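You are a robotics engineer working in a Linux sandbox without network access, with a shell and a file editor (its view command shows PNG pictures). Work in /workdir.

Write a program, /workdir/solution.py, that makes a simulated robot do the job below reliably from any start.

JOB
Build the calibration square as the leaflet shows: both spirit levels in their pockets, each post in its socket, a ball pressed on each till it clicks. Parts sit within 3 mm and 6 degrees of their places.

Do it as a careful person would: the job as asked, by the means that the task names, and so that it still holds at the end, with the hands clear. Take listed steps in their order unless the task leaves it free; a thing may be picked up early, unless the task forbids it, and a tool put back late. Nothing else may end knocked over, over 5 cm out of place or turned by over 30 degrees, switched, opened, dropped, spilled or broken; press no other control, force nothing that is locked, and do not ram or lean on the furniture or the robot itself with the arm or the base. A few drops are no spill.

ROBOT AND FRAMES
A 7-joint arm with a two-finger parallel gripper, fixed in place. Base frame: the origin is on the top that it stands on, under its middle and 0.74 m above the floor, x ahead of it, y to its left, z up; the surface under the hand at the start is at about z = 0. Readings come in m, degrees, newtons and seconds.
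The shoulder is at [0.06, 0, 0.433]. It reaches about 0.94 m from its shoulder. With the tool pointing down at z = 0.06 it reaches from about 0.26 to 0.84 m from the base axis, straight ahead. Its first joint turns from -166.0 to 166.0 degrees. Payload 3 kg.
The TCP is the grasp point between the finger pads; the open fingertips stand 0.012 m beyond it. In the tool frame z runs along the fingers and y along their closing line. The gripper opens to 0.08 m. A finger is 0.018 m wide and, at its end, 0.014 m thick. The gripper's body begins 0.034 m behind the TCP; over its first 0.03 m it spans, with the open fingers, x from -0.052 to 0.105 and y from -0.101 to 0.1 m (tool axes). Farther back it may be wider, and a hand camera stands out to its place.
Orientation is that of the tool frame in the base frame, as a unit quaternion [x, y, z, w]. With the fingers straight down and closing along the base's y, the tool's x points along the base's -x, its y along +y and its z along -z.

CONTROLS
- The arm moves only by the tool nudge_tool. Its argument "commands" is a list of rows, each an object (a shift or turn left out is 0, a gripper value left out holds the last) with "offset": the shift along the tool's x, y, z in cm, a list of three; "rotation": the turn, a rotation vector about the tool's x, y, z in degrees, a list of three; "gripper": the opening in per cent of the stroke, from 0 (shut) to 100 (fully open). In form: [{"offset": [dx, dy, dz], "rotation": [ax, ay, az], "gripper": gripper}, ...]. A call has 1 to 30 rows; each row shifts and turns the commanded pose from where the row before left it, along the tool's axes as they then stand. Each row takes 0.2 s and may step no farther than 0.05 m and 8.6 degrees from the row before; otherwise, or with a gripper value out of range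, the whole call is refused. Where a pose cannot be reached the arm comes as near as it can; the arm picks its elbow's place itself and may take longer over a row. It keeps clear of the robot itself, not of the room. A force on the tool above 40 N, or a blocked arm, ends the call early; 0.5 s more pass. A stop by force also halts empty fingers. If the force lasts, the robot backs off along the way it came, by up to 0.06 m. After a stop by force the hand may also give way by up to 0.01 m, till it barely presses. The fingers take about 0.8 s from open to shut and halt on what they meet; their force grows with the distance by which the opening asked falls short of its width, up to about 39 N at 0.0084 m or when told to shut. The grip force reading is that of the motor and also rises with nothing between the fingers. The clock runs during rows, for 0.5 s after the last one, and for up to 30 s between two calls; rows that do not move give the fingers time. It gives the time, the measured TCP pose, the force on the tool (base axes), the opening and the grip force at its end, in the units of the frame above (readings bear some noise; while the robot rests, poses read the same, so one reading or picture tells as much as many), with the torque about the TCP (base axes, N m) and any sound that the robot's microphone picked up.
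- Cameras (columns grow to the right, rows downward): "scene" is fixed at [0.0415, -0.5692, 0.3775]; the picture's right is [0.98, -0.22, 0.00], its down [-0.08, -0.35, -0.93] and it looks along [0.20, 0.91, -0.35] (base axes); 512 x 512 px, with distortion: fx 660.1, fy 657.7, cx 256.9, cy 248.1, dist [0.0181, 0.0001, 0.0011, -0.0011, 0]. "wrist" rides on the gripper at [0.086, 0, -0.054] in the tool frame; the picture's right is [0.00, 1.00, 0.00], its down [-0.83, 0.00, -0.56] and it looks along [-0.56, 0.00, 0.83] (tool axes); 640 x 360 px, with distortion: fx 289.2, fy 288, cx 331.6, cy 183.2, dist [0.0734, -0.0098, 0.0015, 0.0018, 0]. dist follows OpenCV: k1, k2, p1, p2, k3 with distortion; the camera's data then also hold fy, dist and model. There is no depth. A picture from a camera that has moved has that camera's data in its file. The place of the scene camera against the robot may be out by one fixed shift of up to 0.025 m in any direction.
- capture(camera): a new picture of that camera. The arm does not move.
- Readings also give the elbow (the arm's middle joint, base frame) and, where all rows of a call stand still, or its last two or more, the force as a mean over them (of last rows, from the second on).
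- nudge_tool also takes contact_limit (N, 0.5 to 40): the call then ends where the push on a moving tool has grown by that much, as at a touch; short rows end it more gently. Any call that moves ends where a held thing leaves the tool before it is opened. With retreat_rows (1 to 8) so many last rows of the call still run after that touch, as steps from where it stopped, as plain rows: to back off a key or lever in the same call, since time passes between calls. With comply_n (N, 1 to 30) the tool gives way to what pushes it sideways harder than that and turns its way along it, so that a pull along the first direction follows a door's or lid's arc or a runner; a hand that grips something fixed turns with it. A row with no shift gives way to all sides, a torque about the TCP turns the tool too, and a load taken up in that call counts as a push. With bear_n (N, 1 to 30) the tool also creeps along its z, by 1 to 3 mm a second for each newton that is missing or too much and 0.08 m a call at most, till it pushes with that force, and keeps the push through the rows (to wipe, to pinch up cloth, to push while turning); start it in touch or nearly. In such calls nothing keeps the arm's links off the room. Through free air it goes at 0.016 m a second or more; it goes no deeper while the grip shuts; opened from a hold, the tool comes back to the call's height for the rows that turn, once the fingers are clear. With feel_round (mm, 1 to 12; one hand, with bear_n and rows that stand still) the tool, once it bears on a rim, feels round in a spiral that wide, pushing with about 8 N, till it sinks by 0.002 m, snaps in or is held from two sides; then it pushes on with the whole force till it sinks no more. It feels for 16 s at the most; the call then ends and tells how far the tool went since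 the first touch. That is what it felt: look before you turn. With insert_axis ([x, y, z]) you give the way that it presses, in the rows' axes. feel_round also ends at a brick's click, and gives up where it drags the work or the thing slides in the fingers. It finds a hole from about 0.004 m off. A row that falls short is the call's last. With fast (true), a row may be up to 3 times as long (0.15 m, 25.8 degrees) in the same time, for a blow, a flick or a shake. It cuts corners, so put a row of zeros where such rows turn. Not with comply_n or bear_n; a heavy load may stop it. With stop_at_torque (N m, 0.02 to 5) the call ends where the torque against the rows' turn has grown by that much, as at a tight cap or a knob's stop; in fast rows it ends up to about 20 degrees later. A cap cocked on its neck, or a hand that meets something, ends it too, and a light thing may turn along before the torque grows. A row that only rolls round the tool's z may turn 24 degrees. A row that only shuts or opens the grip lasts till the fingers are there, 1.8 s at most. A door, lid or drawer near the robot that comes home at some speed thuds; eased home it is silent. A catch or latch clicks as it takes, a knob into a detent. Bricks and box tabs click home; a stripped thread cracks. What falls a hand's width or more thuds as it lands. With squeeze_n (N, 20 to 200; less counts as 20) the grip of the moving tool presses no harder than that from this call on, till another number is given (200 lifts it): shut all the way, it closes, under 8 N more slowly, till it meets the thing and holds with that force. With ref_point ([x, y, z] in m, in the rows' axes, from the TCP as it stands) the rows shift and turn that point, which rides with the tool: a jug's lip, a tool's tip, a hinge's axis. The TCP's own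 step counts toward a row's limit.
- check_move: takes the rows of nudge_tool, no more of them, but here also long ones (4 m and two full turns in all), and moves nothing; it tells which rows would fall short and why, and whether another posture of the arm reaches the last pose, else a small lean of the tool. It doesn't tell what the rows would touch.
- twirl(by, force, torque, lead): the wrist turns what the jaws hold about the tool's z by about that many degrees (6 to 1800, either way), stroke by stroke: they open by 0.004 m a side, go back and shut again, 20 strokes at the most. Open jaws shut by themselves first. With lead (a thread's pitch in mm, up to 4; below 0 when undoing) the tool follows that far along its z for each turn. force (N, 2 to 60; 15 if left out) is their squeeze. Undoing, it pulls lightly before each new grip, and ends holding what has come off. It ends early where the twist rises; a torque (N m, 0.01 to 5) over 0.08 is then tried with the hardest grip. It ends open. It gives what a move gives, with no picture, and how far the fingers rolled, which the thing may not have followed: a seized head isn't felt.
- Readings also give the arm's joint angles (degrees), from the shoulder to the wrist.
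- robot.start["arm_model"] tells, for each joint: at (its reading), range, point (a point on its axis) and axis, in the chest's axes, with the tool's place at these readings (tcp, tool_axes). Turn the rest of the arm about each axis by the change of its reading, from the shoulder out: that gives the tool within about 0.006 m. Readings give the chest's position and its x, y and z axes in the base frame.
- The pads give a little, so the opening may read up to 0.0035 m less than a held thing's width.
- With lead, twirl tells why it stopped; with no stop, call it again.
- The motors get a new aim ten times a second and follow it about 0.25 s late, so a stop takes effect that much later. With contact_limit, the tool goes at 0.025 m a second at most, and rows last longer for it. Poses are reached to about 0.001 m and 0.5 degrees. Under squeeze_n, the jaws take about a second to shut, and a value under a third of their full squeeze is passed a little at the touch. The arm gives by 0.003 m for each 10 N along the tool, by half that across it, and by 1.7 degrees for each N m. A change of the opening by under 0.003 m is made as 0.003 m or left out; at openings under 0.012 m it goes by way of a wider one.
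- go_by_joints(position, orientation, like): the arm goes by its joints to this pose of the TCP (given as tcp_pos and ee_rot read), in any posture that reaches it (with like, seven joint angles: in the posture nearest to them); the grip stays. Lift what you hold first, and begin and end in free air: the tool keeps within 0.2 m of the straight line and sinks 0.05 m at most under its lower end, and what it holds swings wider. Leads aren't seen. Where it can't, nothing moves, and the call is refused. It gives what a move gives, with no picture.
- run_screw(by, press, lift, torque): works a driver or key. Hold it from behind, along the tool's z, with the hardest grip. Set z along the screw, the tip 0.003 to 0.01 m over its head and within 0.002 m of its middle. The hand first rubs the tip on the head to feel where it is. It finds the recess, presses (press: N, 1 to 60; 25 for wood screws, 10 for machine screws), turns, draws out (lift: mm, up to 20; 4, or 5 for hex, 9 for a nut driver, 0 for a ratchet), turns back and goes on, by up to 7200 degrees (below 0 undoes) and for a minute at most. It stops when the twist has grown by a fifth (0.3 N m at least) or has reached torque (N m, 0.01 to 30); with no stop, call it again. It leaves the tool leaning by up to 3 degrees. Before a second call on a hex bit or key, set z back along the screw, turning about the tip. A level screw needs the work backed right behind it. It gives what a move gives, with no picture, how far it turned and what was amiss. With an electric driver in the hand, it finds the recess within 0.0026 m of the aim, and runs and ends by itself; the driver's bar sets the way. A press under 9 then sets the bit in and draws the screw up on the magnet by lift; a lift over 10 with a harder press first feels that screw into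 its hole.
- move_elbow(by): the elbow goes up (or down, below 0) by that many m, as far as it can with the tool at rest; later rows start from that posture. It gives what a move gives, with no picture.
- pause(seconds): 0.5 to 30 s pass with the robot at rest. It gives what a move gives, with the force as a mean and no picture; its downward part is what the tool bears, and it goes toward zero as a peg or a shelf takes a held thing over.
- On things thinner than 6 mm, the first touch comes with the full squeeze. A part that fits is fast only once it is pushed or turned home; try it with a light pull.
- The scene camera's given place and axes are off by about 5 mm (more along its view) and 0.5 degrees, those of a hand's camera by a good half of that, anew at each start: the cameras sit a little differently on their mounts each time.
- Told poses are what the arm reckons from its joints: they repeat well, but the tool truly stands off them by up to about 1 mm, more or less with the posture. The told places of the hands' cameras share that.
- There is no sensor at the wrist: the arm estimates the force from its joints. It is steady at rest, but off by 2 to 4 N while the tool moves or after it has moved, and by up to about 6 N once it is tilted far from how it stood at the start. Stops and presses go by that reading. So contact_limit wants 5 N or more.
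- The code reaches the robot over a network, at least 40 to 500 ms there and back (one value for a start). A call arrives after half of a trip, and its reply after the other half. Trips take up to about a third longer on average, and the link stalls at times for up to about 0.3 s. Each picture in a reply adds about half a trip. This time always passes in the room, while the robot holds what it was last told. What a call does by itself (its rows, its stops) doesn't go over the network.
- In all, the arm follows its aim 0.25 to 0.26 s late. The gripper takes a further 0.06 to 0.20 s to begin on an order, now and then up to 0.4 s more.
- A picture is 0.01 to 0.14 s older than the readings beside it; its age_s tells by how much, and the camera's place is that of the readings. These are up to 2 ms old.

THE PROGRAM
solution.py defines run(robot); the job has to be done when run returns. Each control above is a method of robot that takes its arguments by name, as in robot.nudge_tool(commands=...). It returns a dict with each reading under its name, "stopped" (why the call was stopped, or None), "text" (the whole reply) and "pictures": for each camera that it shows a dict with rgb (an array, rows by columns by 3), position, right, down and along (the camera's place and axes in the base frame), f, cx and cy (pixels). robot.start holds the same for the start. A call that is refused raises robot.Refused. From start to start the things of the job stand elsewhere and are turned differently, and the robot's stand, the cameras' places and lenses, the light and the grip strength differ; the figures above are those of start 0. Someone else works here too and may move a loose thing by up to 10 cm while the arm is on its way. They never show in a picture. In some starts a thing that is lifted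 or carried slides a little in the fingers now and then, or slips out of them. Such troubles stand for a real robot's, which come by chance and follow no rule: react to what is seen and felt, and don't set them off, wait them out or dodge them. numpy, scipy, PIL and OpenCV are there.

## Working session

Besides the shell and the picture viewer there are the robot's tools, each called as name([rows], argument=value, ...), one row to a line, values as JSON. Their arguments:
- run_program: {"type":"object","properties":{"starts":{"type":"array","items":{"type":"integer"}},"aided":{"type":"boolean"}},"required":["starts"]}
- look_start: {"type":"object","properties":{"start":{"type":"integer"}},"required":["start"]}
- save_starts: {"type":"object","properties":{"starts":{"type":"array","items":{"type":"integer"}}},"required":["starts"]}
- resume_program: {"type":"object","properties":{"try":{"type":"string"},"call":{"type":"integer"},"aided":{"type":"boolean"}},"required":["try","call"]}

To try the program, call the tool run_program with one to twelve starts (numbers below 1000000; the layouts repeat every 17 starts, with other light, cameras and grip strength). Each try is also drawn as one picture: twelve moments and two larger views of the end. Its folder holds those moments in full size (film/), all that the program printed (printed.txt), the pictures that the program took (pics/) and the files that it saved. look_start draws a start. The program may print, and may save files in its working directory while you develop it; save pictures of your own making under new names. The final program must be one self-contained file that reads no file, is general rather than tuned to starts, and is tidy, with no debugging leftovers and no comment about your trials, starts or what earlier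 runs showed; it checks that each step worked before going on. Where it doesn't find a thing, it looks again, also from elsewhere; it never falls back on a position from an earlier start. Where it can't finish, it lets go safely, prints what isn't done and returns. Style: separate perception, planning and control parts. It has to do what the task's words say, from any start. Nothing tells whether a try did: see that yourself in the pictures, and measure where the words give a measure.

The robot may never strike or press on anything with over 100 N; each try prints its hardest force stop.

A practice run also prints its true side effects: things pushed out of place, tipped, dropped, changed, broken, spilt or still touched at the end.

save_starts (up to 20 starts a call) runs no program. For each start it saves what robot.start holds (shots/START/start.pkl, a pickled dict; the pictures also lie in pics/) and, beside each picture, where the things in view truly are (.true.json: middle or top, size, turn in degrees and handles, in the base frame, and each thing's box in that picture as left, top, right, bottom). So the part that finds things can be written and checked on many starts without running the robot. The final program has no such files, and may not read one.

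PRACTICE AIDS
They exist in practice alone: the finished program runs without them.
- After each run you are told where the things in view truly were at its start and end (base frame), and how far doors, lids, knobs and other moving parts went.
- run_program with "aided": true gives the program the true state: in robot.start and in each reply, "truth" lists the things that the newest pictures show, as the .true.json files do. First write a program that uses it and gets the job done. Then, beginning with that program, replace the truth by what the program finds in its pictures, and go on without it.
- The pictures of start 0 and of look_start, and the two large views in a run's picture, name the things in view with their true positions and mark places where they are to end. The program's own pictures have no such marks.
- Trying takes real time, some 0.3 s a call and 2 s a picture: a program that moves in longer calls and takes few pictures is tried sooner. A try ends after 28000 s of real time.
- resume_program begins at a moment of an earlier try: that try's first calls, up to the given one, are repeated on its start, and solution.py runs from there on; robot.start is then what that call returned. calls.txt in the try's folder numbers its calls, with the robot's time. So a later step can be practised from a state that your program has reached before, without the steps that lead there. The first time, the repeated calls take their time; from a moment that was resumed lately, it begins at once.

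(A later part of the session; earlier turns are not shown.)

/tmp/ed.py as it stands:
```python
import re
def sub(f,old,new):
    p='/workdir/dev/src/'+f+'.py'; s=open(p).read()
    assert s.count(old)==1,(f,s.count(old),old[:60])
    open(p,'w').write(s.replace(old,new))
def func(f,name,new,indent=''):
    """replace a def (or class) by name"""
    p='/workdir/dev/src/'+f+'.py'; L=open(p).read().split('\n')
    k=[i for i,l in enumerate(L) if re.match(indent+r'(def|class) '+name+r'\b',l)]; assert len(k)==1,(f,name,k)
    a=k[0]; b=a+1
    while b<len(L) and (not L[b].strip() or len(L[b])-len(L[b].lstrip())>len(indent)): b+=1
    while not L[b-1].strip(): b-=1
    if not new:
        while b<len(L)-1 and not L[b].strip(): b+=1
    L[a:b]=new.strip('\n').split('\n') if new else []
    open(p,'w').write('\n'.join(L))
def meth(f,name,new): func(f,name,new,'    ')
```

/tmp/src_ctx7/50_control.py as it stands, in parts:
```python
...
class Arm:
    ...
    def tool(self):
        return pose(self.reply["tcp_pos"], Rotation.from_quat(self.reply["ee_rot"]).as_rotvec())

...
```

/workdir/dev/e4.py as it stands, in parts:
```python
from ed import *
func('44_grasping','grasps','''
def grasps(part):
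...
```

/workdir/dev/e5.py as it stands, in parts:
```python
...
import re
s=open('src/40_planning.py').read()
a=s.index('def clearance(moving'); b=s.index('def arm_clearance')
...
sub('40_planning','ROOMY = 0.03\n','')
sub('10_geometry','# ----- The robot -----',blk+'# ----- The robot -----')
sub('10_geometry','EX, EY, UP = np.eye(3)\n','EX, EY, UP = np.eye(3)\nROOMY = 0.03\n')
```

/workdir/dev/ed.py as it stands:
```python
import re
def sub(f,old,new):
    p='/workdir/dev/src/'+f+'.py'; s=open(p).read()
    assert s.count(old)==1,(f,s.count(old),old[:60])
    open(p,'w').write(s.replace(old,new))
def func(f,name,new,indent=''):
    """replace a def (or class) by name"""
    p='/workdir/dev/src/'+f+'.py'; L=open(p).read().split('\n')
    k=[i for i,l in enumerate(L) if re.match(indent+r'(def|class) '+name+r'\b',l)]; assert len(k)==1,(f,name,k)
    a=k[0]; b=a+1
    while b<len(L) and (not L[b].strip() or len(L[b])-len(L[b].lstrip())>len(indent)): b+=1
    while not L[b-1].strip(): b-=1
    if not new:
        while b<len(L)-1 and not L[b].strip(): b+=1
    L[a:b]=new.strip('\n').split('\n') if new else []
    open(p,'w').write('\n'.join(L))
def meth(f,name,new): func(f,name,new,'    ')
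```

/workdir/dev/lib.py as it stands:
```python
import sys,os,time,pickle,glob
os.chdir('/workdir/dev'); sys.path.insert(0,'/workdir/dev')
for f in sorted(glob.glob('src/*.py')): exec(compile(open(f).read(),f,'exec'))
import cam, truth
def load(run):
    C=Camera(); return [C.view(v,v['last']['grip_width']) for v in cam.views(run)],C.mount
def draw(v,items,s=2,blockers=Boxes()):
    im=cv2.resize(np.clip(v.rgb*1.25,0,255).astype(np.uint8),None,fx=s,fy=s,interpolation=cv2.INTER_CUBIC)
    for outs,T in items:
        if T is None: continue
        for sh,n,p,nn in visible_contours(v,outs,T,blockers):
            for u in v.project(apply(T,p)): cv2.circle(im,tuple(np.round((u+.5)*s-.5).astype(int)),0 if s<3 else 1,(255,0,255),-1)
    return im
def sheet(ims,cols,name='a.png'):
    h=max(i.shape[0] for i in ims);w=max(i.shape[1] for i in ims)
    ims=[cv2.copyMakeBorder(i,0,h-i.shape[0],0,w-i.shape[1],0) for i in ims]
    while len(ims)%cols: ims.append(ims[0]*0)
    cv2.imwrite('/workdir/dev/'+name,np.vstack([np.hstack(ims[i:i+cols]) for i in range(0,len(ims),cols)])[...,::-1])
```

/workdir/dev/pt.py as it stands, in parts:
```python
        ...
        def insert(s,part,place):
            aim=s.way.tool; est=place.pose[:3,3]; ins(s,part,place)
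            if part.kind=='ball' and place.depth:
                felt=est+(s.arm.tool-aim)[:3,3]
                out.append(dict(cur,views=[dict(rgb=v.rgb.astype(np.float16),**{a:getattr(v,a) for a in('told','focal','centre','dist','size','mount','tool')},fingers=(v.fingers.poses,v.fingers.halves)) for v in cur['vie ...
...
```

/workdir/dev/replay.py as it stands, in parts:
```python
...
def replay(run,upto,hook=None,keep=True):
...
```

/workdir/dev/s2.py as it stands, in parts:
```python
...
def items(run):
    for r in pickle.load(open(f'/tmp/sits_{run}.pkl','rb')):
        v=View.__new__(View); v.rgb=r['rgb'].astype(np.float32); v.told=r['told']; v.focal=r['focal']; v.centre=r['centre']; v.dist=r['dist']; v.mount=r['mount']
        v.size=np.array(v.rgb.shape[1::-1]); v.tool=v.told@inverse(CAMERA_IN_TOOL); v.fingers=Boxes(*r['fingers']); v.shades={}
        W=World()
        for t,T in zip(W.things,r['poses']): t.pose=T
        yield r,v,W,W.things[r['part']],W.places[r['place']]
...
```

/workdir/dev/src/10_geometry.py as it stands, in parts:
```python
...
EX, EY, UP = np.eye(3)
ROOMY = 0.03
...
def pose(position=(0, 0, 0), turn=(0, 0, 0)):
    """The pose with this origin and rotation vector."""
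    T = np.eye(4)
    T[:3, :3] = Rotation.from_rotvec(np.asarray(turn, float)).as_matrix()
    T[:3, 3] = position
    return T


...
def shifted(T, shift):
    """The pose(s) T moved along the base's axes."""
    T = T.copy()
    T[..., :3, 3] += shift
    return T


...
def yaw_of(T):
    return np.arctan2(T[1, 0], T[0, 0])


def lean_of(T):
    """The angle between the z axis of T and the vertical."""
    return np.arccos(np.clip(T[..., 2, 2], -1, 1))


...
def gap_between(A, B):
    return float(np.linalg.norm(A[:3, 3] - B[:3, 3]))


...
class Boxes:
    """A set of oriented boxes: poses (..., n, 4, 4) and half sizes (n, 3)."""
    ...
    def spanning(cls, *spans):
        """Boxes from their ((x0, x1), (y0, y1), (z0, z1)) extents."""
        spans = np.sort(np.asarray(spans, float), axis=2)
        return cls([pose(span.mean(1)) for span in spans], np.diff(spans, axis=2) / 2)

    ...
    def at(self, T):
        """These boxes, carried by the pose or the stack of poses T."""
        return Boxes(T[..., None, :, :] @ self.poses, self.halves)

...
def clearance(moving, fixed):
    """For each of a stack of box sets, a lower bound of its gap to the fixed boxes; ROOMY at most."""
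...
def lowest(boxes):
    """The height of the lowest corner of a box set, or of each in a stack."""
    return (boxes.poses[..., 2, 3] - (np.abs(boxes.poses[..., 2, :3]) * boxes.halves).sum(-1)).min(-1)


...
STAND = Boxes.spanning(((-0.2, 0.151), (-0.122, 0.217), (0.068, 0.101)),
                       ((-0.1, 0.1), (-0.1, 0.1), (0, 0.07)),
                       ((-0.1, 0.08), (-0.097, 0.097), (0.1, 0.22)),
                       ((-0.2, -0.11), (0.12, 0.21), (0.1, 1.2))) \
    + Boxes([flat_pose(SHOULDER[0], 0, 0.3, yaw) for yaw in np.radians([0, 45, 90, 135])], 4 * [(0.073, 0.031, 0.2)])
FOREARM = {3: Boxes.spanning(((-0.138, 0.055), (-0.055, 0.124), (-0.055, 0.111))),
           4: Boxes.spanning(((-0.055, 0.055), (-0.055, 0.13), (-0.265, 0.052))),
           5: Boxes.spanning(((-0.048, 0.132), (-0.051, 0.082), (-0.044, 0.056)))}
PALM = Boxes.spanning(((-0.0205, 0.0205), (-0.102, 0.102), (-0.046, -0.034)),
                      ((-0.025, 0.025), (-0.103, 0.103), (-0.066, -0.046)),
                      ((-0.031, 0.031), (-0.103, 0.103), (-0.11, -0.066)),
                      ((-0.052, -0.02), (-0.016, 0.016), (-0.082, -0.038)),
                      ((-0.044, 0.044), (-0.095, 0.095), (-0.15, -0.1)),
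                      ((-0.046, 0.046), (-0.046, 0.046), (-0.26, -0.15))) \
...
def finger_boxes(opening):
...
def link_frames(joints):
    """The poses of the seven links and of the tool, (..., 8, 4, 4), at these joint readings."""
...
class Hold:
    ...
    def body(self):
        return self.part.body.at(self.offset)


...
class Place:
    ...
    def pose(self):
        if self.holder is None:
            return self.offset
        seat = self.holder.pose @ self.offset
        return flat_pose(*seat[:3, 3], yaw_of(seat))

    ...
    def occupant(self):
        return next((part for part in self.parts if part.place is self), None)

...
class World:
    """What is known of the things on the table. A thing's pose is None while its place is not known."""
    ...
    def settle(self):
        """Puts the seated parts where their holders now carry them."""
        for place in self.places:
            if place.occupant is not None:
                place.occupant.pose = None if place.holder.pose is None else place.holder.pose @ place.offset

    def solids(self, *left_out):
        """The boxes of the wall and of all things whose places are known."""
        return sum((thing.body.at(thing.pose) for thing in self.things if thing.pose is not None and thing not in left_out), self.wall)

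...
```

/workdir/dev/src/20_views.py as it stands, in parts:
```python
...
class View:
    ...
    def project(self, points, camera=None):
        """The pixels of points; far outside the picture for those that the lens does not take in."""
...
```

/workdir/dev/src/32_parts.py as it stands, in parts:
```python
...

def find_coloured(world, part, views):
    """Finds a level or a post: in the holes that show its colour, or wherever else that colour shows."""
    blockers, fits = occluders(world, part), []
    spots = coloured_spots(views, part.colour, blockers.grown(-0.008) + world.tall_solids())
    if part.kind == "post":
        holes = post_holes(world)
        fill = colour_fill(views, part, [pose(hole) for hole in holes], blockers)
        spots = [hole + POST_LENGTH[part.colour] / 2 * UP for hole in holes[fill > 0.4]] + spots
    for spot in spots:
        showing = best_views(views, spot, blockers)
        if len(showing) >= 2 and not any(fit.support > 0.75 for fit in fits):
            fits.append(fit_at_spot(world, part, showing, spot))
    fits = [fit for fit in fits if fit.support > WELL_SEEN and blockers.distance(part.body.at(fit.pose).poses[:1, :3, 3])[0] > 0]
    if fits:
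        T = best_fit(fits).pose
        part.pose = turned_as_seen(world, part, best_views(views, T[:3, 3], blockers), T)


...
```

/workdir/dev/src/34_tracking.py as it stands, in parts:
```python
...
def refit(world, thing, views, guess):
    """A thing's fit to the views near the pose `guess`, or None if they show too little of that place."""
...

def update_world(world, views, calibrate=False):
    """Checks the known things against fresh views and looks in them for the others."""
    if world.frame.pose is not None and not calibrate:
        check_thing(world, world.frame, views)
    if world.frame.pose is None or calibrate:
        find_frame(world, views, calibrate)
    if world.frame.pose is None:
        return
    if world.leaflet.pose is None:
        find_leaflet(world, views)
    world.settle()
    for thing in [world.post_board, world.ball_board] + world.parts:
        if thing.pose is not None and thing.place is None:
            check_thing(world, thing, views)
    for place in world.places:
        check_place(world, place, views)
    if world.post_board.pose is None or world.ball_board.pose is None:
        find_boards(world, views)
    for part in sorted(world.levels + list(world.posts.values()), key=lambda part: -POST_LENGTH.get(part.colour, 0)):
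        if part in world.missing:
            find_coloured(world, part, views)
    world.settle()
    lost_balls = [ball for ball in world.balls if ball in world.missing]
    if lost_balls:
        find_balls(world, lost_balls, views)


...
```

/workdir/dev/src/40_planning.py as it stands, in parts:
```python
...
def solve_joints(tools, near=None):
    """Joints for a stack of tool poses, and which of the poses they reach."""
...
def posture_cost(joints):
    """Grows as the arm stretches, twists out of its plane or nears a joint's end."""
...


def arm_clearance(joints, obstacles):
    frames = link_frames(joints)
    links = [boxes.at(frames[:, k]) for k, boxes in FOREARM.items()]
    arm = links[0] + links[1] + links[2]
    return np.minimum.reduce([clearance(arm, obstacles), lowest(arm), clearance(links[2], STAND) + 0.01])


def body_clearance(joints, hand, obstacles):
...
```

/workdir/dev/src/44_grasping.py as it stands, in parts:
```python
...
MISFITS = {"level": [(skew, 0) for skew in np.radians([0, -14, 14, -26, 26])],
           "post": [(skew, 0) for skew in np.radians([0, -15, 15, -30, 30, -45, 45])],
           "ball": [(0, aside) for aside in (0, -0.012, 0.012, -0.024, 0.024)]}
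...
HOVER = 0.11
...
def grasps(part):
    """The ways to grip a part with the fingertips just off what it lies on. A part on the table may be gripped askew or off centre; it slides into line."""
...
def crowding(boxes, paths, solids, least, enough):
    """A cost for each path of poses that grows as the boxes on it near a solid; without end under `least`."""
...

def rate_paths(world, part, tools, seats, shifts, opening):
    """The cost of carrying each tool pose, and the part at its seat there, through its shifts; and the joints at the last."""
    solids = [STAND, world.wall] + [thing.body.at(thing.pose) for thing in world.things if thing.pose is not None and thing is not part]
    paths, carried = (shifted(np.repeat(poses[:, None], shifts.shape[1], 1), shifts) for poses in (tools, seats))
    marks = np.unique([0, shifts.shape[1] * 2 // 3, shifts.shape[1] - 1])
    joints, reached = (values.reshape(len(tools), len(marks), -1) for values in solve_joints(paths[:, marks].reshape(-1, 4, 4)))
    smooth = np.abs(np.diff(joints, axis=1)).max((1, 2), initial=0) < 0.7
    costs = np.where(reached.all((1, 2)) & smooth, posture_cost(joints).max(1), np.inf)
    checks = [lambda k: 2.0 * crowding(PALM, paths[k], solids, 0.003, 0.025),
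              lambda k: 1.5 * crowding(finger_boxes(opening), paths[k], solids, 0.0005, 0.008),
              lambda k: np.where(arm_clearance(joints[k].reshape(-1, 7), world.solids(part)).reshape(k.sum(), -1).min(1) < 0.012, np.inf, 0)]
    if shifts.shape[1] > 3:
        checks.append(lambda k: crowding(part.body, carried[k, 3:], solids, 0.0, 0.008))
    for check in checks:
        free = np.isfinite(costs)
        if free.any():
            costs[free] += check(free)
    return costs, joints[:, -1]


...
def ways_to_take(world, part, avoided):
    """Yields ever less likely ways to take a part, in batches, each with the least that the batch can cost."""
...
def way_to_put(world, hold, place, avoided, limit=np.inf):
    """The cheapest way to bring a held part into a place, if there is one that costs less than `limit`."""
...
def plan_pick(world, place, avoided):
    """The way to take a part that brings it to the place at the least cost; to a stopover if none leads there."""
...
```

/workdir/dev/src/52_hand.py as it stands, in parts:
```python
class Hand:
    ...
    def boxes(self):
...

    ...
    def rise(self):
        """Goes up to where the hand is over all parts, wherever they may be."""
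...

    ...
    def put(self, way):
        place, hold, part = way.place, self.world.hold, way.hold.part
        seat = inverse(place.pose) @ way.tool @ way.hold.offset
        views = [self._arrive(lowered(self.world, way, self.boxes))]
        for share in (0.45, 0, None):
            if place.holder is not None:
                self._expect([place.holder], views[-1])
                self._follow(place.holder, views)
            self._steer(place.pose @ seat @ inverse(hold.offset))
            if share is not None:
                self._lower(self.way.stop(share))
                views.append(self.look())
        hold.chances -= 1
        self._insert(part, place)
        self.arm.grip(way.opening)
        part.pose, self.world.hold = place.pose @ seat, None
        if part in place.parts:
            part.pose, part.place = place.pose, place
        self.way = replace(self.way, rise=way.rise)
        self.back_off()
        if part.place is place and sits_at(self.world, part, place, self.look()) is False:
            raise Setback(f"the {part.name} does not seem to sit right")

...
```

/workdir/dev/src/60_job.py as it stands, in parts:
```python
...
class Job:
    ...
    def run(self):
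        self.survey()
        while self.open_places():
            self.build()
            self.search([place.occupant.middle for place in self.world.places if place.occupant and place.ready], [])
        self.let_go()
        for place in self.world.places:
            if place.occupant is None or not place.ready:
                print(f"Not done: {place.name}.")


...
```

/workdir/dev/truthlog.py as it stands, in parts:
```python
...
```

```bash
cd /workdir/dev; export OMP_NUM_THREADS=1; cat > ns3.py <<'EOF'
from lib import *
np.set_printoptions(linewidth=200,suppress=True)
R=pickle.load(open('/tmp/ns.pkl','rb')); A=np.array([r[3] for r in R]); B=np.array([r[4] for r in R])
F=link_frames(B); P,ok=solve_joints(F[:,-1],A); E=np.linalg.norm(link_frames(P)[:,3,:3,3]-F[:,3,:3,3],axis=1)
g=np.array([[clearance(FOREARM[k].at(F[:,k]),Boxes(STAND.poses[s],STAND.halves[s])) for s in (slice(0,1),slice(2,3),slice(3,4),slice(4,8))] for k in(4,5)]).reshape(8,-1).T
seen=set()
for k in np.argsort(g.min(1))[:400]:
    key=(R[k][0],tuple((np.degrees(B[k])/12).round()))
    if key in seen: continue
    seen.add(key); print(R[k][0],R[k][1],(g[k]*1e3).round(),'E %.0f'%(E[k]*1e3),np.degrees(B[k]).round())
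    if len(seen)>22: break
print(np.degrees(B.min(0)),np.degrees(B.max(0)))
EOF
python ns3.py
```

```text
024_start42 534 [ 30.  30.  30. -11.  30.  30.  30.  12.] E 0 [ 26.  50. -12. 166.  30. -26.  90.]
024_start57 70 [ 30.  30.  30. -10.  30.  30.  30.  12.] E 0 [-36.  48.  17. 167.  -2. -28.  69.]
020_start40 53 [ 30.  30.  30. -10.  30.  30.  30.  12.] E 0 [-36.  48.  16. 167.  -3. -28.  69.]
022_start47 357 [ 30.  16.  30. -10.  30.  30.  30.   5.] E 0 [  22.   43.    8.  168.    8.  -17. -174.]
021_start40 58 [30. 30. 30. -9. 30. 30. 30. 13.] E 0 [-36.  48.  16. 167.  -3. -28.  70.]
024_start42 532 [30. 30. 30. -4. 30. 30. 30. 19.] E 3 [ 26.  45. -15. 168.  30. -25.  88.]
024_start42 1011 [30. 30. 30. -2. 30. 30. 30. 10.] E 65 [ 21.  51.  -2. 161.  58. -29.  68.]
024_start42 826 [30. 30. 30. -0. 30. 30. 30. 22.] E 2 [ 29.  46. -18. 168.  24. -24.  93.]
024_start42 612 [30. 30. 30.  0. 30. 30. 30. 22.] E 1 [ 30.  46. -19. 169.  22. -24.  95.]
020_start40 80 [30. 30. 30.  1. 30. 30. 30. 30.] E 0 [-21.  41. -16. 163. -34.  11.   6.]
024_start42 222 [30. 30. 30.  2. 30. 30. 30. 23.] E 5 [ 38.  49. -20. 167.  33. -20.  94.]
022_start47 384 [30. 30.  3. 30. 30. 30. 30. 30.] E 1 [ 97.   7.   1. 142.   9.  22. -26.]
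023_start44 407 [30. 30. 30.  5. 30. 30. 30. 16.] E 0 [  18.   41.    3.  168.    2.   -9. -177.]
021_start44 246 [30. 30. 30.  5. 30. 30. 30. 15.] E 0 [  17.   41.    3.  168.    2.   -9. -177.]
024_start42 224 [30. 30. 30.  6. 30. 30. 30. 17.] E 66 [ 21.  49.  -2. 161.  61. -28.  64.]
024_start57 66 [30. 30. 30.  7. 30. 30. 30. 27.] E 3 [-40.  39.  21. 170.  -3. -21.  71.]
020_start40 51 [30. 30. 30.  8. 30. 30. 30. 28.] E 3 [-38.  39.  20. 169.  -4. -22.  72.]
022_start47 353 [30. 30. 30.  8. 30. 30. 30. 20.] E 0 [  21.   33.   10.  171.    9.   -9. -174.]
021_start40 56 [30. 30. 30.  9. 30. 30. 30. 29.] E 3 [-38.  39.  20. 169.  -4. -21.  72.]
023_start44 66 [30. 30. 30. 13. 30. 30. 30. 30.] E 0 [-39.  44.  14. 165.  10. -22.  39.]
020_start15 137 [30. 30. 30. 13. 30. 30. 30. 30.] E 0 [ 11.  24.   2. 163. -59.  32.  11.]
021_start44 58 [30. 30. 30. 15. 30. 30. 30. 30.] E 0 [-38.  43.  14. 165.   9. -22.  41.]
020_start38 38 [30. 30. 15. 30. 30. 30. 30. 30.] E 1 [103.  12.  -8. 161. -15.  13. -26.]
[-144.6  -38.5  -83.    41.2 -128.9  -31.7 -199.5] [128.4  89.6  52.8 172.1  80.  116.  110.4]
```

```bash
cd /workdir/dev; export OMP_NUM_THREADS=1; python - <<'EOF'
import pickle
L=pickle.load(open('/workdir/runs/024_start42/log.pkl','rb'))
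for i,(n,k,r) in enumerate(L):
    if n=='nudge_tool' and (r['stopped'] or 'out of reach' in r['text']) and i>220 and (i<300 or 520<i<560 or i>990): print(i,len(k['commands']),r['joint angles'],r['tcp_pos'],r['ft_force'],'|',[l[:170] for l in r['text'].splitlines() if 'reach' in l or 'stopped' in l or 'leant' in l])
print(L[240][2]['text'][:300])
EOF
```

```text
224 3 [20.6, 48.6, -2.2, 161.2, 61.1, -28.3, 64.1] [0.2801, -0.0982, 0.0465] [2.8, 0.0, 1.0] | ['the forearm leant on something, up to 33 N', 'stopped in row 1: the arm was blocked; the commanded pose is now the measured one']
225 11 [54.8, 41.7, -31.5, 162.2, 78.1, -3.1, 49.6] [0.3112, -0.1141, 0.1058] [2.9, 0.5, -2.1] | ['the upper arm leant on something, up to 90 N', 'stopped in row 11: the arm was blocked (upper arm on something outside); the commanded pose is now the measured one']
243 3 [27.7, 49.6, -15.4, 167.3, 24.5, -26.5, 95.0] [0.2727, -0.095, 0.0343] [2.0, -0.3, -0.2] | ["out of reach, approached as far as the arm can: row 2 (row 2: the arm would meet the robot's body; short by 0.009 m and 0.0 degrees)"]
263 3 [28.6, 49.9, -16.2, 167.2, 23.1, -25.9, 96.4] [0.2717, -0.0945, 0.0326] [1.7, 2.7, 1.0] | ["out of reach, approached as far as the arm can: row 2 (row 2: the arm would meet the robot's body; short by 0.006 m and 0.0 degrees)"]
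283 3 [27.7, 49.8, -15.7, 167.3, 23.3, -26.6, 95.8] [0.2724, -0.0946, 0.0332] [2.0, 0.2, -0.6] | ["out of reach, approached as far as the arm can: row 2 (row 2: the arm would meet the robot's body; short by 0.007 m and 0.0 degrees)"]
521 19 [-7.4, 33.6, -3.6, 142.6, -8.8, -4.0, -162.1] [0.5187, -0.0805, 0.0797] [1.8, 1.3, 0.9] | ["stopped in row 9: the force on the tool changed by as much as was asked; the commanded pose now lies on the row's line, as far along as the tool got"]
523 5 [-8.3, 35.9, -3.2, 142.1, -9.6, -6.4, -161.8] [0.5174, -0.0815, 0.0678] [1.2, 0.4, 2.2] | ['stopped in row 5: it sank and bears again, or is held from two sides; the commanded pose is now the measured one']
534 3 [25.7, 50.3, -12.4, 166.1, 30.0, -26.5, 90.2] [0.2706, -0.0946, 0.0301] [2.1, 1.3, 1.1] | ["out of reach, approached as far as the arm can: row 2 (row 2: the arm would meet the robot's body; short by 0.003 m and 0.0 degrees)"]
554 3 [28.1, 49.9, -15.6, 167.0, 24.3, -25.8, 95.3] [0.2716, -0.0944, 0.0324] [3.2, 1.1, 0.1] | ["out of reach, approached as far as the arm can: row 2 (row 2: the arm would meet the robot's body; short by 0.006 m and 0.0 degrees)"]
991 3 [28.6, 49.5, -16.4, 167.5, 22.9, -26.2, 96.1] [0.2731, -0.0951, 0.0352] [1.1, 2.4, 0.1] | ["out of reach, approached as far as the arm can: row 2 (row 2: the arm would meet the robot's body; short by 0.01 m and 0.0 degrees)"]
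1011 3 [20.9, 50.8, -1.9, 161.1, 58.5, -28.9, 67.6] [0.2741, -0.0945, 0.0367] [1.5, 2.0, 1.3] | ['the forearm leant on something, up to 13 N', 'stopped in row 2: the arm was blocked; the commanded pose is now the measured one']
1012 13 [55.9, 42.9, -31.7, 161.6, 80.0, -2.2, 49.0] [0.3098, -0.1131, 0.1031] [2.8, 3.7, -0.3] | ['the upper arm leant on something, up to 104 N', 'stopped in row 12: the arm was blocked (upper arm on something outside); the commanded pose is now the measured one']
1030 3 [27.9, 50.2, -15.3, 166.8, 24.3, -25.7, 95.3] [0.2716, -0.094, 0.0306] [2.1, 3.7, 0.0] | ["out of reach, approached as far as the arm can: row 2 (row 2: the arm would meet the robot's body; short by 0.005 m and 0.0 degrees)"]
1051 3 [27.6, 49.7, -16.0, 167.4, 22.7, -26.8, 96.1] [0.2726, -0.0952, 0.0336] [2.4, 2.1, 1.0] | ["out of reach, approached as far as the arm can: row 2 (row 2: the arm would meet the robot's body; short by 0.008 m and 0.0 degrees)"]
every row is in reach
```

```bash
cd /workdir/dev; export OMP_NUM_THREADS=1; grep -n "blue\|SETBACK\|forget" ../runs/024_start5/trace.txt | cut -c1-170 | head -24; echo; grep  "blue\|SETBACK\|forget\|frame" ../runs/024_start35/trace.txt | grep -v "track frame" | cut -c1-170 | head -70
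```

```text
38:  99 put SETBACK the arm stopped on its way: the held thing left the tool; the commanded pose is now the measured one
70: 172 plan_pick blue post c0.1 at [ 0.821 -0.166  0.097] yaw -15 tilt 8 open 20 rise 8 -> None 
71: 176 track blue post n1 sup 1.00 seen 1.00 d [-0.7 -0.4 -0.1] turn [ 0.3 -0.1 -0. ] 
72: 178 track blue post n2 sup 0.96 seen 1.00 d [-0.1  0.  -0.4] turn [ 0.  -0.1  0. ] 
73: 180 track blue post n3 sup 0.98 seen 0.92 d [-0.1  0.  -0.3] turn [-0.  -0.1  0. ] 
76: 184 put SETBACK the arm stopped on its way: the held thing left the tool; the commanded pose is now the measured one
88: 228 take SETBACK the green post slipped out of the fingers

 123 put SETBACK the robot refused: it found no way there; nothing moved
 149 plan_pick blue post c0.0 at [0.263 0.33  0.098] yaw -165 tilt 0 open 20 rise 0 -> None 
 153 track blue post n1 sup 1.00 seen 1.00 d [ 0.4  0.4 -0. ] turn [-0.5  0.   0. ] 
 155 track blue post n2 sup 0.98 seen 0.88 d [ 0.6 -0.1 -1.3] turn [-0.  -0.2 -0. ] 
 157 track blue post n3 sup 0.90 seen 0.89 d [ 0.5  0.2 -0.2] turn [ 0.1 -0.1 -0. ] 
 175 put done blue post c0.0 at [0.503 0.198 0.109] yaw 166 tilt 0 open 19 rise 0 -> the blue post 
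 340 track blue post n1 sup 0.78 seen 1.00 d [ 1.8 -0.8 -0.4] turn [ 0.4 -0.5 -0. ] 
 342 track blue post n2 sup 0.74 seen 0.86 d [ 0.2  0.4 -0.7] turn [ 0.2  0.3 -0. ] 
 344 track blue post n3 sup 0.82 seen 0.81 d [ 0.5 -0.1 -0.9] turn [ 0.1  0.  -0. ] 
 353 put done ball c0.1 at [0.505 0.198 0.138] yaw 166 tilt 8 open 26 rise 8 -> the ball on the blue post 
 361 forget blue post 
 361 plan_pick blue post c3.4 at [0.507 0.199 0.116] yaw -90 tilt 0 open 20 rise 0 -> None 
 365 track blue post n1 sup 0.95 seen 0.67 d [-2.8  0.7 -0. ] turn [-0.1  0.   0. ] 
 367 track blue post n2 sup 0.94 seen 0.77 d [ 0.2 -0.5 -0.3] turn [-0.3  0.1  0. ] 
 369 track blue post n3 sup 0.89 seen 0.76 d [ 0.2  2.3 -0.2] turn [-0.9 -0.1 -0. ] 
 389 put done blue post c0.0 at [0.262 0.332 0.11 ] yaw 61 tilt 0 open 19 rise 1 -> a hole of the board 
 397 plan_pick blue post c3.4 at [0.262 0.333 0.104] yaw -90 tilt 0 open 20 rise 0 -> None 
 401 track blue post n1 sup 0.93 seen 0.69 d [ 0.   0.5 -0. ] turn [-0.1 -0.3 -0. ] 
 403 track blue post n2 sup 0.91 seen 0.71 d [-0.1  0.8 -0.2] turn [-0.6 -0.   0. ] 
 405 track blue post n3 sup 0.95 seen 0.69 d [ 0.2 -0.7 -0.4] turn [-1.1  0.1  0. ] 
 426 put SETBACK the blue post does not seem to sit right
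 434 forget blue post 
 434 plan_pick blue post c2.6 at [0.485 0.214 0.031] yaw 136 tilt 0 open 20 rise 0 -> None 
 438 track blue post n1 sup 0.99 seen 1.00 d [-0.7  0.7  0.6] turn [ 0.3  0.4 -0.1] 
 440 track blue post n2 sup 0.96 seen 1.00 d [-0.3  0.4  1.4] turn [ 0.1  2.2 -0.2] 
 441 take SETBACK the hand met something on its way down
 451 plan_pick blue post c2.8 at [0.484 0.214 0.033] yaw -43 tilt 8 open 20 rise 8 -> None 
 455 track blue post n1 sup 0.94 seen 1.00 d [-0.2 -0.2 -0.1] turn [-0.2 -0.7  0. ] 
 457 track blue post n2 sup 0.91 seen 1.00 d [ 0.4 -0.7 -0.3] turn [-0.  -0.7  0.2] 
 459 track blue post n3 sup 0.86 seen 0.86 d [-0.1  0.   0.3] turn [0.1 0.2 0.2] 
 476 put done blue post c32.8 at [0.583 0.224 0.015] yaw 150 tilt -8 open 19 rise 8 -> a free spot on the table 
 484 plan_pick blue post c2.1 at [0.641 0.19  0.021] yaw -30 tilt -30 open 20 rise 30 -> None (3s)
 489 track blue post n1 sup 0.72 seen 0.80 d [-0.3 -0.2 -0.3] turn [0.2 0.5 0.1] 
 491 track blue post n2 sup 0.63 seen 0.69 d [-0.5  0.3 -0.7] turn [0.3 1.1 0.1] 
 493 track blue post n3 sup 0.58 seen 0.54 d [-0.3  0.2 -0.5] turn [0.1 0.5 0.1] 
 518 put SETBACK the blue post does not seem to sit right
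 528 forget blue post 
 528 plan_pick blue post c9.7 at [0.448 0.133 0.016] yaw 28 tilt -25 open 47 rise 25 -> None 
 533 track blue post n1 sup 0.98 seen 0.86 d [0.  0.8 0.2] turn [-5.9 -4.1  0.1] 
 535 track blue post n2 sup 0.86 seen 1.00 d [2.  1.3 1.8] turn [ 7.3 -7.3 -0.4] 
 535 take SETBACK things lie otherwise than planned
 536 plan_pick blue post c6.4 at [0.448 0.135 0.017] yaw -107 tilt 15 open 20 rise 15 -> None 
 540 track blue post n1 sup 0.99 seen 1.00 d [-1.6 -0.9 -0. ] turn [ 0.8 -1.4 -0.1] 
 542 track blue post n2 sup 0.95 seen 0.95 d [ 0.3 -0.  -0.1] turn [-0.1 -0.5 -0.1] 
 544 track blue post n3 sup 0.93 seen 0.80 d [ 0.1  0.  -0.1] turn [-0.1 -0.  -0.2] 
 561 put SETBACK things lie otherwise than planned
 575 put done blue post c32.2 at [0.595 0.217 0.016] yaw 150 tilt 15 open 19 rise 15 -> a free spot on the table 
 583 plan_pick blue post c1.8 at [0.643 0.19  0.018] yaw -30 tilt -25 open 20 rise 25 -> None (2s)
 588 track blue post n1 sup 1.00 seen 0.80 d [-0.3 -1.  -0.2] turn [-0.4  0.2 -0. ] 
 590 track blue post n2 sup 1.00 seen 0.74 d [ 0.2 -0.3  0.2] turn [ 0.  -1.4  0.4] 
 592 track blue post n3 sup 0.96 seen 0.67 d [-0.5  0.2 -0.3] turn [-0.  -0.6  0.1] 
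 602 put SETBACK things lie otherwise than planned
 609 put SETBACK things lie otherwise than planned
 621 put done blue post c3.5 at [0.515 0.197 0.139] yaw 165 tilt 62 open 19 rise 62 -> the blue post 
```

```bash
cd /workdir/dev; export OMP_NUM_THREADS=1; cat > /tmp/w2.py <<'EOF'
import sys; sys.path.insert(0,'/workdir/dev')
from lib import *
import replay as R_
ims=[]
def hook(G,R):
    f=G['sits_at']
    def g(w,p,pl,v):
        r=f(w,p,pl,v)
        if R.i>=353 and p.kind=='post':
            fit=G['refit'](w,p,[v],pl.holder.pose@pl.offset)
            print(R.i,p.name,r,fit and (round(fit.support,2),round(fit.seen,2),((fit.pose-pl.pose)[:3,3]*1e3).round(1),np.degrees(lean_of(fit.pose)).round(1)),np.linalg.norm(v.eye-pl.pose[:3,3]).round(2))
            if p.colour=='blue':
                im=draw(v,[(p.outlines[:1],pl.pose)],4); u=(v.project(pl.pose[:3,3]+.045*UP)*4).astype(int); ims.append(cv2.getRectSubPix(im,(440,440),tuple(map(float,u))))
        return r
    G['sits_at']=g
    u=G['update_world']
    def uw(w,V,**k):
        a=w.frame.pose; u(w,V,**k); print('frame',R.i,a is not None and ((w.frame.pose-a)[:3,3]*1e3).round(1),w.frame.pose[:3,3].round(4),np.degrees(yaw_of(w.frame.pose)).round(2), w.posts['blue'].pose is not None and w.posts['blue'].pose[:3,3].round(4), w.places[4].pose[:3,3].round(4))
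    G['update_world']=uw
G,J,V,L=R_.replay('024_start35',362,hook,keep=False)
sheet(ims,3)
EOF
python /tmp/w2.py
```

```text
frame 10 False [ 0.3733  0.2302 -0.    ] -103.7 [0.2624 0.332  0.0215] [0.5045 0.1982 0.032 ]
frame 18 [ 0.1 -0.2  0.1] [0.3735 0.23   0.0001] -103.68 [0.2625 0.3321 0.0214] [0.5046 0.198  0.0321]
frame 26 [-0.1  0.   0.1] [0.3734 0.23   0.0002] -103.62 [0.2632 0.3309 0.0216] [0.5046 0.1982 0.0322]
At the yellow post: the robot refused: it found no way there; nothing moved.
361 red post None None 0.29
361 red post True (0.89, np.float64(0.53), array([ 2.3, -0.3, -0.2]), np.float64(0.0)) 0.32
361 red post None None 0.4
361 yellow post True (0.44, np.float64(0.41), array([ 2.7, -0.6, -0.3]), np.float64(0.0)) 0.27
361 yellow post True (1.0, np.float64(0.72), array([ 1.5, -0.9, -0.4]), np.float64(0.1)) 0.32
361 yellow post None None 0.39
361 blue post False (0.29, np.float64(0.53), array([ 1.9, -0.1, -0.3]), np.float64(0.1)) 0.31
361 blue post False (1.0, np.float64(0.84), array([ 3.2,  1.2, -0.2]), np.float64(0.1)) 0.34
361 blue post None None 0.41
361 blue post None None 0.44
361 green post True (1.0, np.float64(0.61), array([ 0.6, -0.9, -0.3]), np.float64(0.1)) 0.29
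361 green post True (1.0, np.float64(0.78), array([ 1.2, -2. , -0.2]), np.float64(0.0)) 0.36
361 green post None None 0.4
frame 361 [ 0.9  0.6 -1.1] [0.3737 0.2302 0.0003] -103.71 [0.5075 0.1992 0.0324] [0.5049 0.1982 0.0323]
```

View /workdir/dev/a.png

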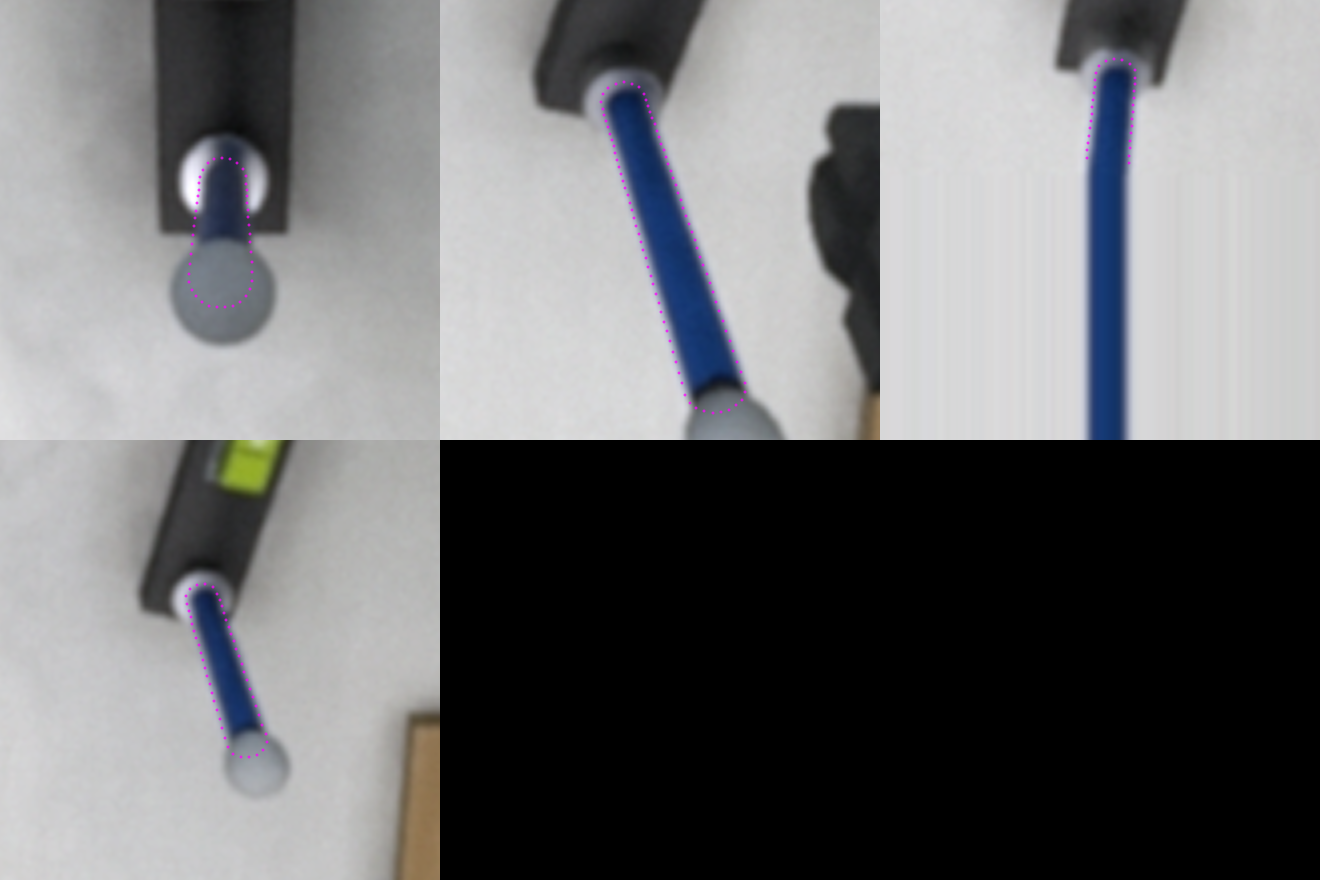

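```bash
cd /workdir/dev; export OMP_NUM_THREADS=1; cat > /tmp/e2.py <<'EOF'
import sys; sys.path.insert(0,'/workdir/dev')
from ed import *
func('34_tracking','sits_at','''def is_in(part, T, place):
    """Whether a part in the pose T is in this place. A post can stand that near only in its socket."""
    seat = place.pose
    askew = max(lean_of(T), np.arcsin(abs(T[:3, 0] @ seat[:3, 1])) if part.kind == "level" else 0)
    return gap_between(T, seat) < {"level": 0.003, "post": 0.006, "ball": 0.006}[part.kind] and askew < np.radians(6)


def sits_at(world, part, place, view):
    """Whether one view shows the part in the place; None if it cannot tell."""
    fit = refit(world, part, [view], place.holder.pose @ place.offset)
    least_support = 0.85 if part.kind == "level" else 0.35
    if fit is None or (part.kind == "post" and 0 < fit.support < least_support):
        return None
    return bool(fit.support > least_support and is_in(part, fit.pose, place))
''')
sub('34_tracking','''            find_coloured(world, part, views)
    world.settle()''','''            find_coloured(world, part, views)
        if part.pose is not None and part.place is None:
            part.place = next((place for place in world.places if part in place.parts and not place.occupant and is_in(part, part.pose, place)), None)
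    world.settle()''')
sub('52_hand','''            part.pose, part.place = place.pose, place
''','''            part.place = place
            self.world.settle()
''')
sub('60_job','[place.occupant.middle for place in','[place.pose[:3, 3] for place in')
EOF
python /tmp/e2.py; cat > ws.py <<'EOF'
# ws.py run call -> /tmp/w_RUN_CALL.pkl ; world(run,call) loads it
from lib import *
def world(run,call):
    f=f'/tmp/w_{run}_{call}.pkl'
    if not os.path.exists(f):
        import replay as R_
        G,J,V,L=R_.replay(run,call,keep=False); w=J.world
        pickle.dump(([t.pose for t in w.things],[None if t.place is None else w.places.index(t.place) for t in w.things],w.wall.poses,w.wall.halves),open(f,'wb'))
    P,pl,a,b=pickle.load(open(f,'rb')); w=World(); w.wall=Boxes(a,b)
    for t,p,k in zip(w.things,P,pl): t.pose=p; t.place=None if k is None else w.places[k]
    return w
dg=lambda v:np.round(np.degrees(v),1)
def dway(w): return 'None' if w is None else '%s c%.1f at %s yaw %d tilt %d open %d rise %d q %s -> %s'%(w.hold.part.name,w.cost,w.tool[:3,3].round(3),dg(yaw_of(w.tool)),dg(np.arcsin(w.tool[2,0])),w.opening*1e3,dg(np.arccos(min(1,w.rise[2]/HOVER))),dg(w.joints).round(),w.place and w.place.name)
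EOF
cat > /tmp/w3.py <<'EOF'
import sys; sys.path.insert(0,'/workdir/dev')
from ws import *
w=world('024_start5',193); p=w.posts['blue']; print(p.pose.round(3), w.post_board.pose[:3,3], dg(yaw_of(w.post_board.pose)))
for b in ways_to_take(w,p,[]): print(len(b),[dway(x) for x in b[:2]])
EOF
python /tmp/w3.py; python truthlog.py 024_start5 180 195 | grep -i "blue" | cut -c1-250 | tail -4
```

```text
At the red post: the arm stopped on its way: the held thing left the tool; the commanded pose is now the measured one.
Backing off: the red post slipped out of the fingers.
At the blue post: the arm stopped on its way: the held thing left the tool; the commanded pose is now the measured one.
Backing off: the blue post slipped out of the fingers.
At the blue post: no part for it is in reach.
[[ 0.001 -0.997 -0.072  0.864]
 [ 0.005  0.072 -0.997 -0.224]
 [ 1.     0.     0.005  0.005]
 [ 0.     0.     0.     1.   ]] [ 0.7968 -0.176   0.0002] 25.1
0 []
0 []
0 []
0 []
0 []
184 blue post [0.799, -0.26, 0.015] yaw -172.0 tilt 99
185 blue post [0.86, -0.266, 0.006] yaw -4.0 tilt 90
```

```bash
cd /workdir/dev; export OMP_NUM_THREADS=1; cat > /tmp/w3.py <<'EOF'
import sys; sys.path.insert(0,'/workdir/dev')
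from ws import *
w=world('024_start5',193); p=w.posts['blue']
O=list(grasps(p)); tools,seats,op,d=map(np.array,zip(*O))
q,ok=solve_joints(tools); print(len(O),ok.sum())
gaps=clearance(p.body.at(np.array([p.pose,*seats])), STAND + w.solids(p))
a=clearance(PALM.at(tools), p.body.at(p.pose))>=.004; b=gaps[1:] >= min(gaps[0], 0.002) - 0.0005
print(gaps[0],(ok&a).sum(),(ok&b).sum())
for k in np.flatnonzero(ok)[:30]:
    print(tools[k,:3,3].round(3),dg(yaw_of(tools[k])),dg(np.arcsin(tools[k,2,0])),d[k].round(1),dg(q[k]).round(),a[k],b[k],'palm',clearance(PALM.at(tools[k:k+1]),w.solids(p)).round(3),lowest(PALM.at(tools[k])).round(3),'fing',clearance(finger_boxes(op[k]).at(tools[k:k+1]),w.solids(p)).round(3),'arm',arm_clearance(q[k:k+1],w.solids(p)).round(3))
EOF
python /tmp/w3.py
```

```text
2016 3
0.03 3 3
[ 0.861 -0.221  0.016] -49.2 36.0 5.7 [  -2.   93.  -26.   41.   -5.   23. -122.] True True palm [-0.004] 0.016 fing [0.011] arm [0.025]
[ 0.861 -0.221  0.016] -49.2 42.0 5.7 [   3.   95.  -36.   45.   -1.   17. -116.] True True palm [-0.011] 0.009 fing [0.009] arm [0.005]
[ 0.861 -0.233  0.016] -49.2 36.0 5.7 [  -4.   94.  -26.   39.   -5.   23. -124.] True True palm [-0.004] 0.016 fing [0.02] arm [0.025]
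```

```bash
cd /workdir/dev; export OMP_NUM_THREADS=1; cat > /tmp/e3.py <<'EOF'
import sys; sys.path.insert(0,'/workdir/dev')
from ed import *
sub('44_grasping','[0, -15, 15, -30, 30, -45, 45]','[0, -15, 15, -30, 30, -45, 45, -61, 61]')
sub('10_geometry','FOREARM = {3: Boxes','ARM_LINKS = {2: Boxes.spanning(((-0.055, 0.138), (-0.055, 0.111), (-0.121, 0.055))),\n             3: Boxes')
sub('10_geometry','\n           4: Boxes','\n             4: Boxes')
sub('10_geometry','\n           5: Boxes','\n             5: Boxes')
func('40_planning','arm_clearance','''def arm_clearance(joints, obstacles):
    """The gap that the arm keeps to the obstacles, the table and its own stand; its boxes are roomy on the side that folds."""
    frames = link_frames(joints)
    upper_arm, elbow, forearm, wrist = (boxes.at(frames[:, k]) for k, boxes in ARM_LINKS.items())
    arm = upper_arm + elbow + forearm + wrist
    return np.minimum.reduce([clearance(arm, obstacles), lowest(arm), clearance(wrist, STAND) + 0.01, clearance(forearm, STAND) + 0.019])
''')
func('44_grasping','rate_paths','''def postures_along(paths):
    """The joints at some poses of each path, as the arm takes them on its way back from the last; and whether it reaches them all."""
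    postures, reached = [], True
    for mark in np.unique([0, paths.shape[1] * 2 // 3, paths.shape[1] - 1])[::-1]:
        joints, there = solve_joints(paths[:, mark], postures[-1] if postures else None)
        reached = reached & there & (np.abs(joints - (postures or [joints])[-1]).max(1) < 0.7)
        postures.append(joints)
    return np.stack(postures, axis=1), reached


def rate_paths(world, part, tools, seats, shifts, opening):
    """The cost of carrying each tool pose, and the part at its seat there, through its shifts; and the joints at the last."""
    solids = [STAND, world.wall] + [thing.body.at(thing.pose) for thing in world.things if thing.pose is not None and thing is not part]
    paths, carried = (shifted(np.repeat(poses[:, None], shifts.shape[1], 1), shifts) for poses in (tools, seats))
    joints, reached = postures_along(paths)
    costs = np.where(reached, posture_cost(joints).max(1), np.inf)

    def arm_crowding(k):
        gaps = arm_clearance(joints[k].reshape(-1, 7), world.solids(part)).reshape(k.sum(), -1).min(1)
        return np.where(gaps < 0.012, np.inf, 5 * (1 - gaps / ROOMY) ** 2)

    checks = [lambda k: 2.0 * crowding(PALM, paths[k], solids, 0.003, 0.025),
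              lambda k: 1.5 * crowding(finger_boxes(opening), paths[k], solids, 0.0005, 0.008), arm_crowding]
    if shifts.shape[1] > 3:
        checks.append(lambda k: crowding(part.body, carried[k, 3:], solids, 0.0, 0.008))
    for check in checks:
        free = np.isfinite(costs)
        if free.any():
            costs[free] += check(free)
    return costs, joints[:, 0]
''')
EOF
python /tmp/e3.py; grep -n FOREARM src/*.py; cat > /tmp/w4.py <<'EOF'
import sys; sys.path.insert(0,'/workdir/dev')
from ws import *
for run,c in(('024_start5',193),('024_start42',216)):
    w=world(run,c); t=time.time(); way=plan_pick(w,w.places[4],[]); print(dway(way),time.time()-t)
    if way: print(dway(way_to_put(w,way.hold,w.places[4],[])))
    for b in ways_to_take(w,w.posts['blue'],[]): print(len(b),[dway(x) for x in b[:2]])
EOF
python /tmp/w4.py; head -30 pt.py pt2.py pt3.py | cut -c1-200
```

```text
blue post c12.4 at [ 0.858 -0.258  0.016] yaw -33 tilt 36 open 72 rise 36 q [  -0.   63.  -18.   88.    4.   -2. -156.] -> None 1.463036060333252
None
0 []
0 []
0 []
0 []
4 ['blue post c12.4 at [ 0.858 -0.258  0.016] yaw -33 tilt 36 open 72 rise 36 q [  -0.   63.  -18.   88.    4.   -2. -156.] -> None', 'blue post c12.5 at [ 0.858 -0.258  0.016] yaw -33 tilt 36 open 72 rise 0 q [  -7.   69.  -15.   68.   -0.   10. -155.] -> None']
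At the blue post: the blue post slipped out of the fingers.
blue post c10.6 at [ 0.269 -0.094  0.018] yaw 64 tilt -25 open 72 rise 31 q [ 52.  29. -51. 169.   7.   4. 111.] -> None 2.0643210411071777
blue post c3.8 at [ 0.426 -0.334  0.059] yaw 86 tilt 64 open 19 rise 64 q [-67.  66.   7.  67.  25. 104.  27.] -> the blue post
0 []
29 ['blue post c1.3 at [ 0.282 -0.117  0.017] yaw 125 tilt 15 open 20 rise 15 q [-40.  10.   9. 166.  14.  18.  10.] -> None', 'blue post c1.4 at [ 0.275 -0.107  0.017] yaw 125 tilt 15 open 20 rise 15 q [-40.   9.  10. 168.  16.  17.   9.] -> None']
147 ['blue post c1.5 at [ 0.276 -0.108  0.018] yaw 125 tilt 20 open 20 rise 20 q [-40.  11.   8. 164.  15.  25.   8.] -> None', 'blue post c1.5 at [ 0.283 -0.118  0.018] yaw 125 tilt 20 open 20 rise 20 q [-40.  12.   7. 162.  13.  26.   9.] -> None']
427 ['blue post c2.8 at [ 0.282 -0.117  0.017] yaw 125 tilt 15 open 16 rise 15 q [-40.  10.   9. 166.  14.  18.  10.] -> None', 'blue post c2.8 at [ 0.283 -0.117  0.017] yaw 140 tilt 15 open 26 rise 15 q [-33.  10.   4. 166.   6.  19.   4.] -> None']
854 ['blue post c4.3 at [ 0.24  -0.055  0.018] yaw -24 tilt -25 open 35 rise 25 q [ -21.   10.    2.  166.    4.   28. -179.] -> None', 'blue post c4.3 at [ 0.256 -0.079  0.018] yaw -39 tilt -30 open 26 rise 30 q [ -32.   15.    4.  158.    8.   36. -176.] -> None']
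==> pt.py <==
# collects, for each ball put of a run: views, world before, and where the post's top was felt to be
from lib import *
import replay as R_, io, contextlib
def collect(run):
    out=[]
    def hook(G,R):
        H=G['Hand']; put=H.put; tr=G['track']; ins=H._insert; cur={}
        def track(w,t,v):
            if t.kind=='post' and t.place is not None and len(v)==1: cur.update(poses=[x.pose for x in w.things],k=w.things.index(t),places=[x.place and w.places.index(x.place) for x in w.things])
            cur['views']=list(v); return tr(w,t,v)
        def insert(s,part,place):
            aim=s.way.tool; est=place.pose[:3,3]; ins(s,part,place)
            if part.kind=='ball' and place.depth:
                felt=est+(s.arm.tool-aim)[:3,3]
                out.append(dict(cur,views=[dict(rgb=v.rgb.astype(np.float16),**{a:getattr(v,a) for a in('told','focal','centre','dist','size','mount','tool')},fingers=(v.fingers.poses,v.fingers.halves
        G['track']=track; H._insert=insert
    with contextlib.redirect_stdout(io.StringIO()): R_.replay(run,9999,hook,False)
    pickle.dump(out,open(f'/tmp/pt_{run}.pkl','wb')); return len(out)
if __name__=='__main__':
    from multiprocessing import Pool
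    print(Pool(2).map(collect,sys.argv[1:],1))

==> pt2.py <==
from lib import *
np.set_printoptions(precision=1,suppress=True,linewidth=170)
def cases():
    for f in sorted(glob.glob('/tmp/pt_*.pkl')):
        for d in pickle.load(open(f,'rb')):
            W=World()
            for t,T,p in zip(W.things,d['poses'],d['places']): t.pose=T; t.place=None if p is None else W.places[p]
            V=[]
            for x in d['views']:
                v=View.__new__(View); v.__dict__.update(x); v.rgb=x['rgb'].astype(np.float32); v.fingers=Boxes(*x['fingers']); v.shades={}; V.append(v)
            yield W,W.things[d['k']],V,d
if __name__=='__main__':
    ims=[]
    for W,p,V,d in cases():
        T0=p.pose
        for n in (1,2,3): p.pose=track(W,p,V[:n]).pose
        top=apply(p.pose,(POST_LENGTH[p.colour]+BALL_HEIGHT)*UP); top0=apply(T0,(POST_LENGTH[p.colour]+BALL_HEIGHT)*UP)
        print(d['run'][-2:],p.colour[:3],'lean %.1f'%np.degrees(lean_of(p.pose)),'err',(top-d['felt'])*1e3,'prior err',(top0-d['felt'])[:2]*1e3)
        if lean_of(p.pose)>np.radians(2.5):
            for v in V:
                u=v.project(p.middle)*4; im=draw(v,[(p.outlines[:1],p.pose)],4,occluders(W,p)); ims.append(cv2.getRectSubPix(im,(300,420),tuple(map(float,u))))
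    sheet(ims[:12],6)

==> pt3.py <==
from pt2 import *
import lib
old=dict(SHADES); new=dict(old,yellow=lambda r,g,b:np.maximum(np.minimum((r+g)/2,3*r-2.4*g)-1.5*b,0),green=lambda r,g,b:g-np.maximum(r,b))
for W,p,V,d in cases():
    if p.colour not in('yellow','green'): continue
    T0=p.pose; o=[]
    for S in (old,new):
        SHADES.update(S); p.pose=T0
        for v in V: v.shades={}
        for n in (1,2,3): f=track(W,p,V[:n]); p.pose=f.pose
        o.append((np.degrees(lean_of(p.pose)),f.support,apply(p.pose,POST_LENGTH[p.colour]*UP)))
    print(d['run'][-2:],p.colour[:3],'lean %.1f -> %.1f sup %.2f -> %.2f'%(o[0][0],o[1][0],o[0][1],o[1][1]),(o[1][2]-o[0][2])*1e3)
```

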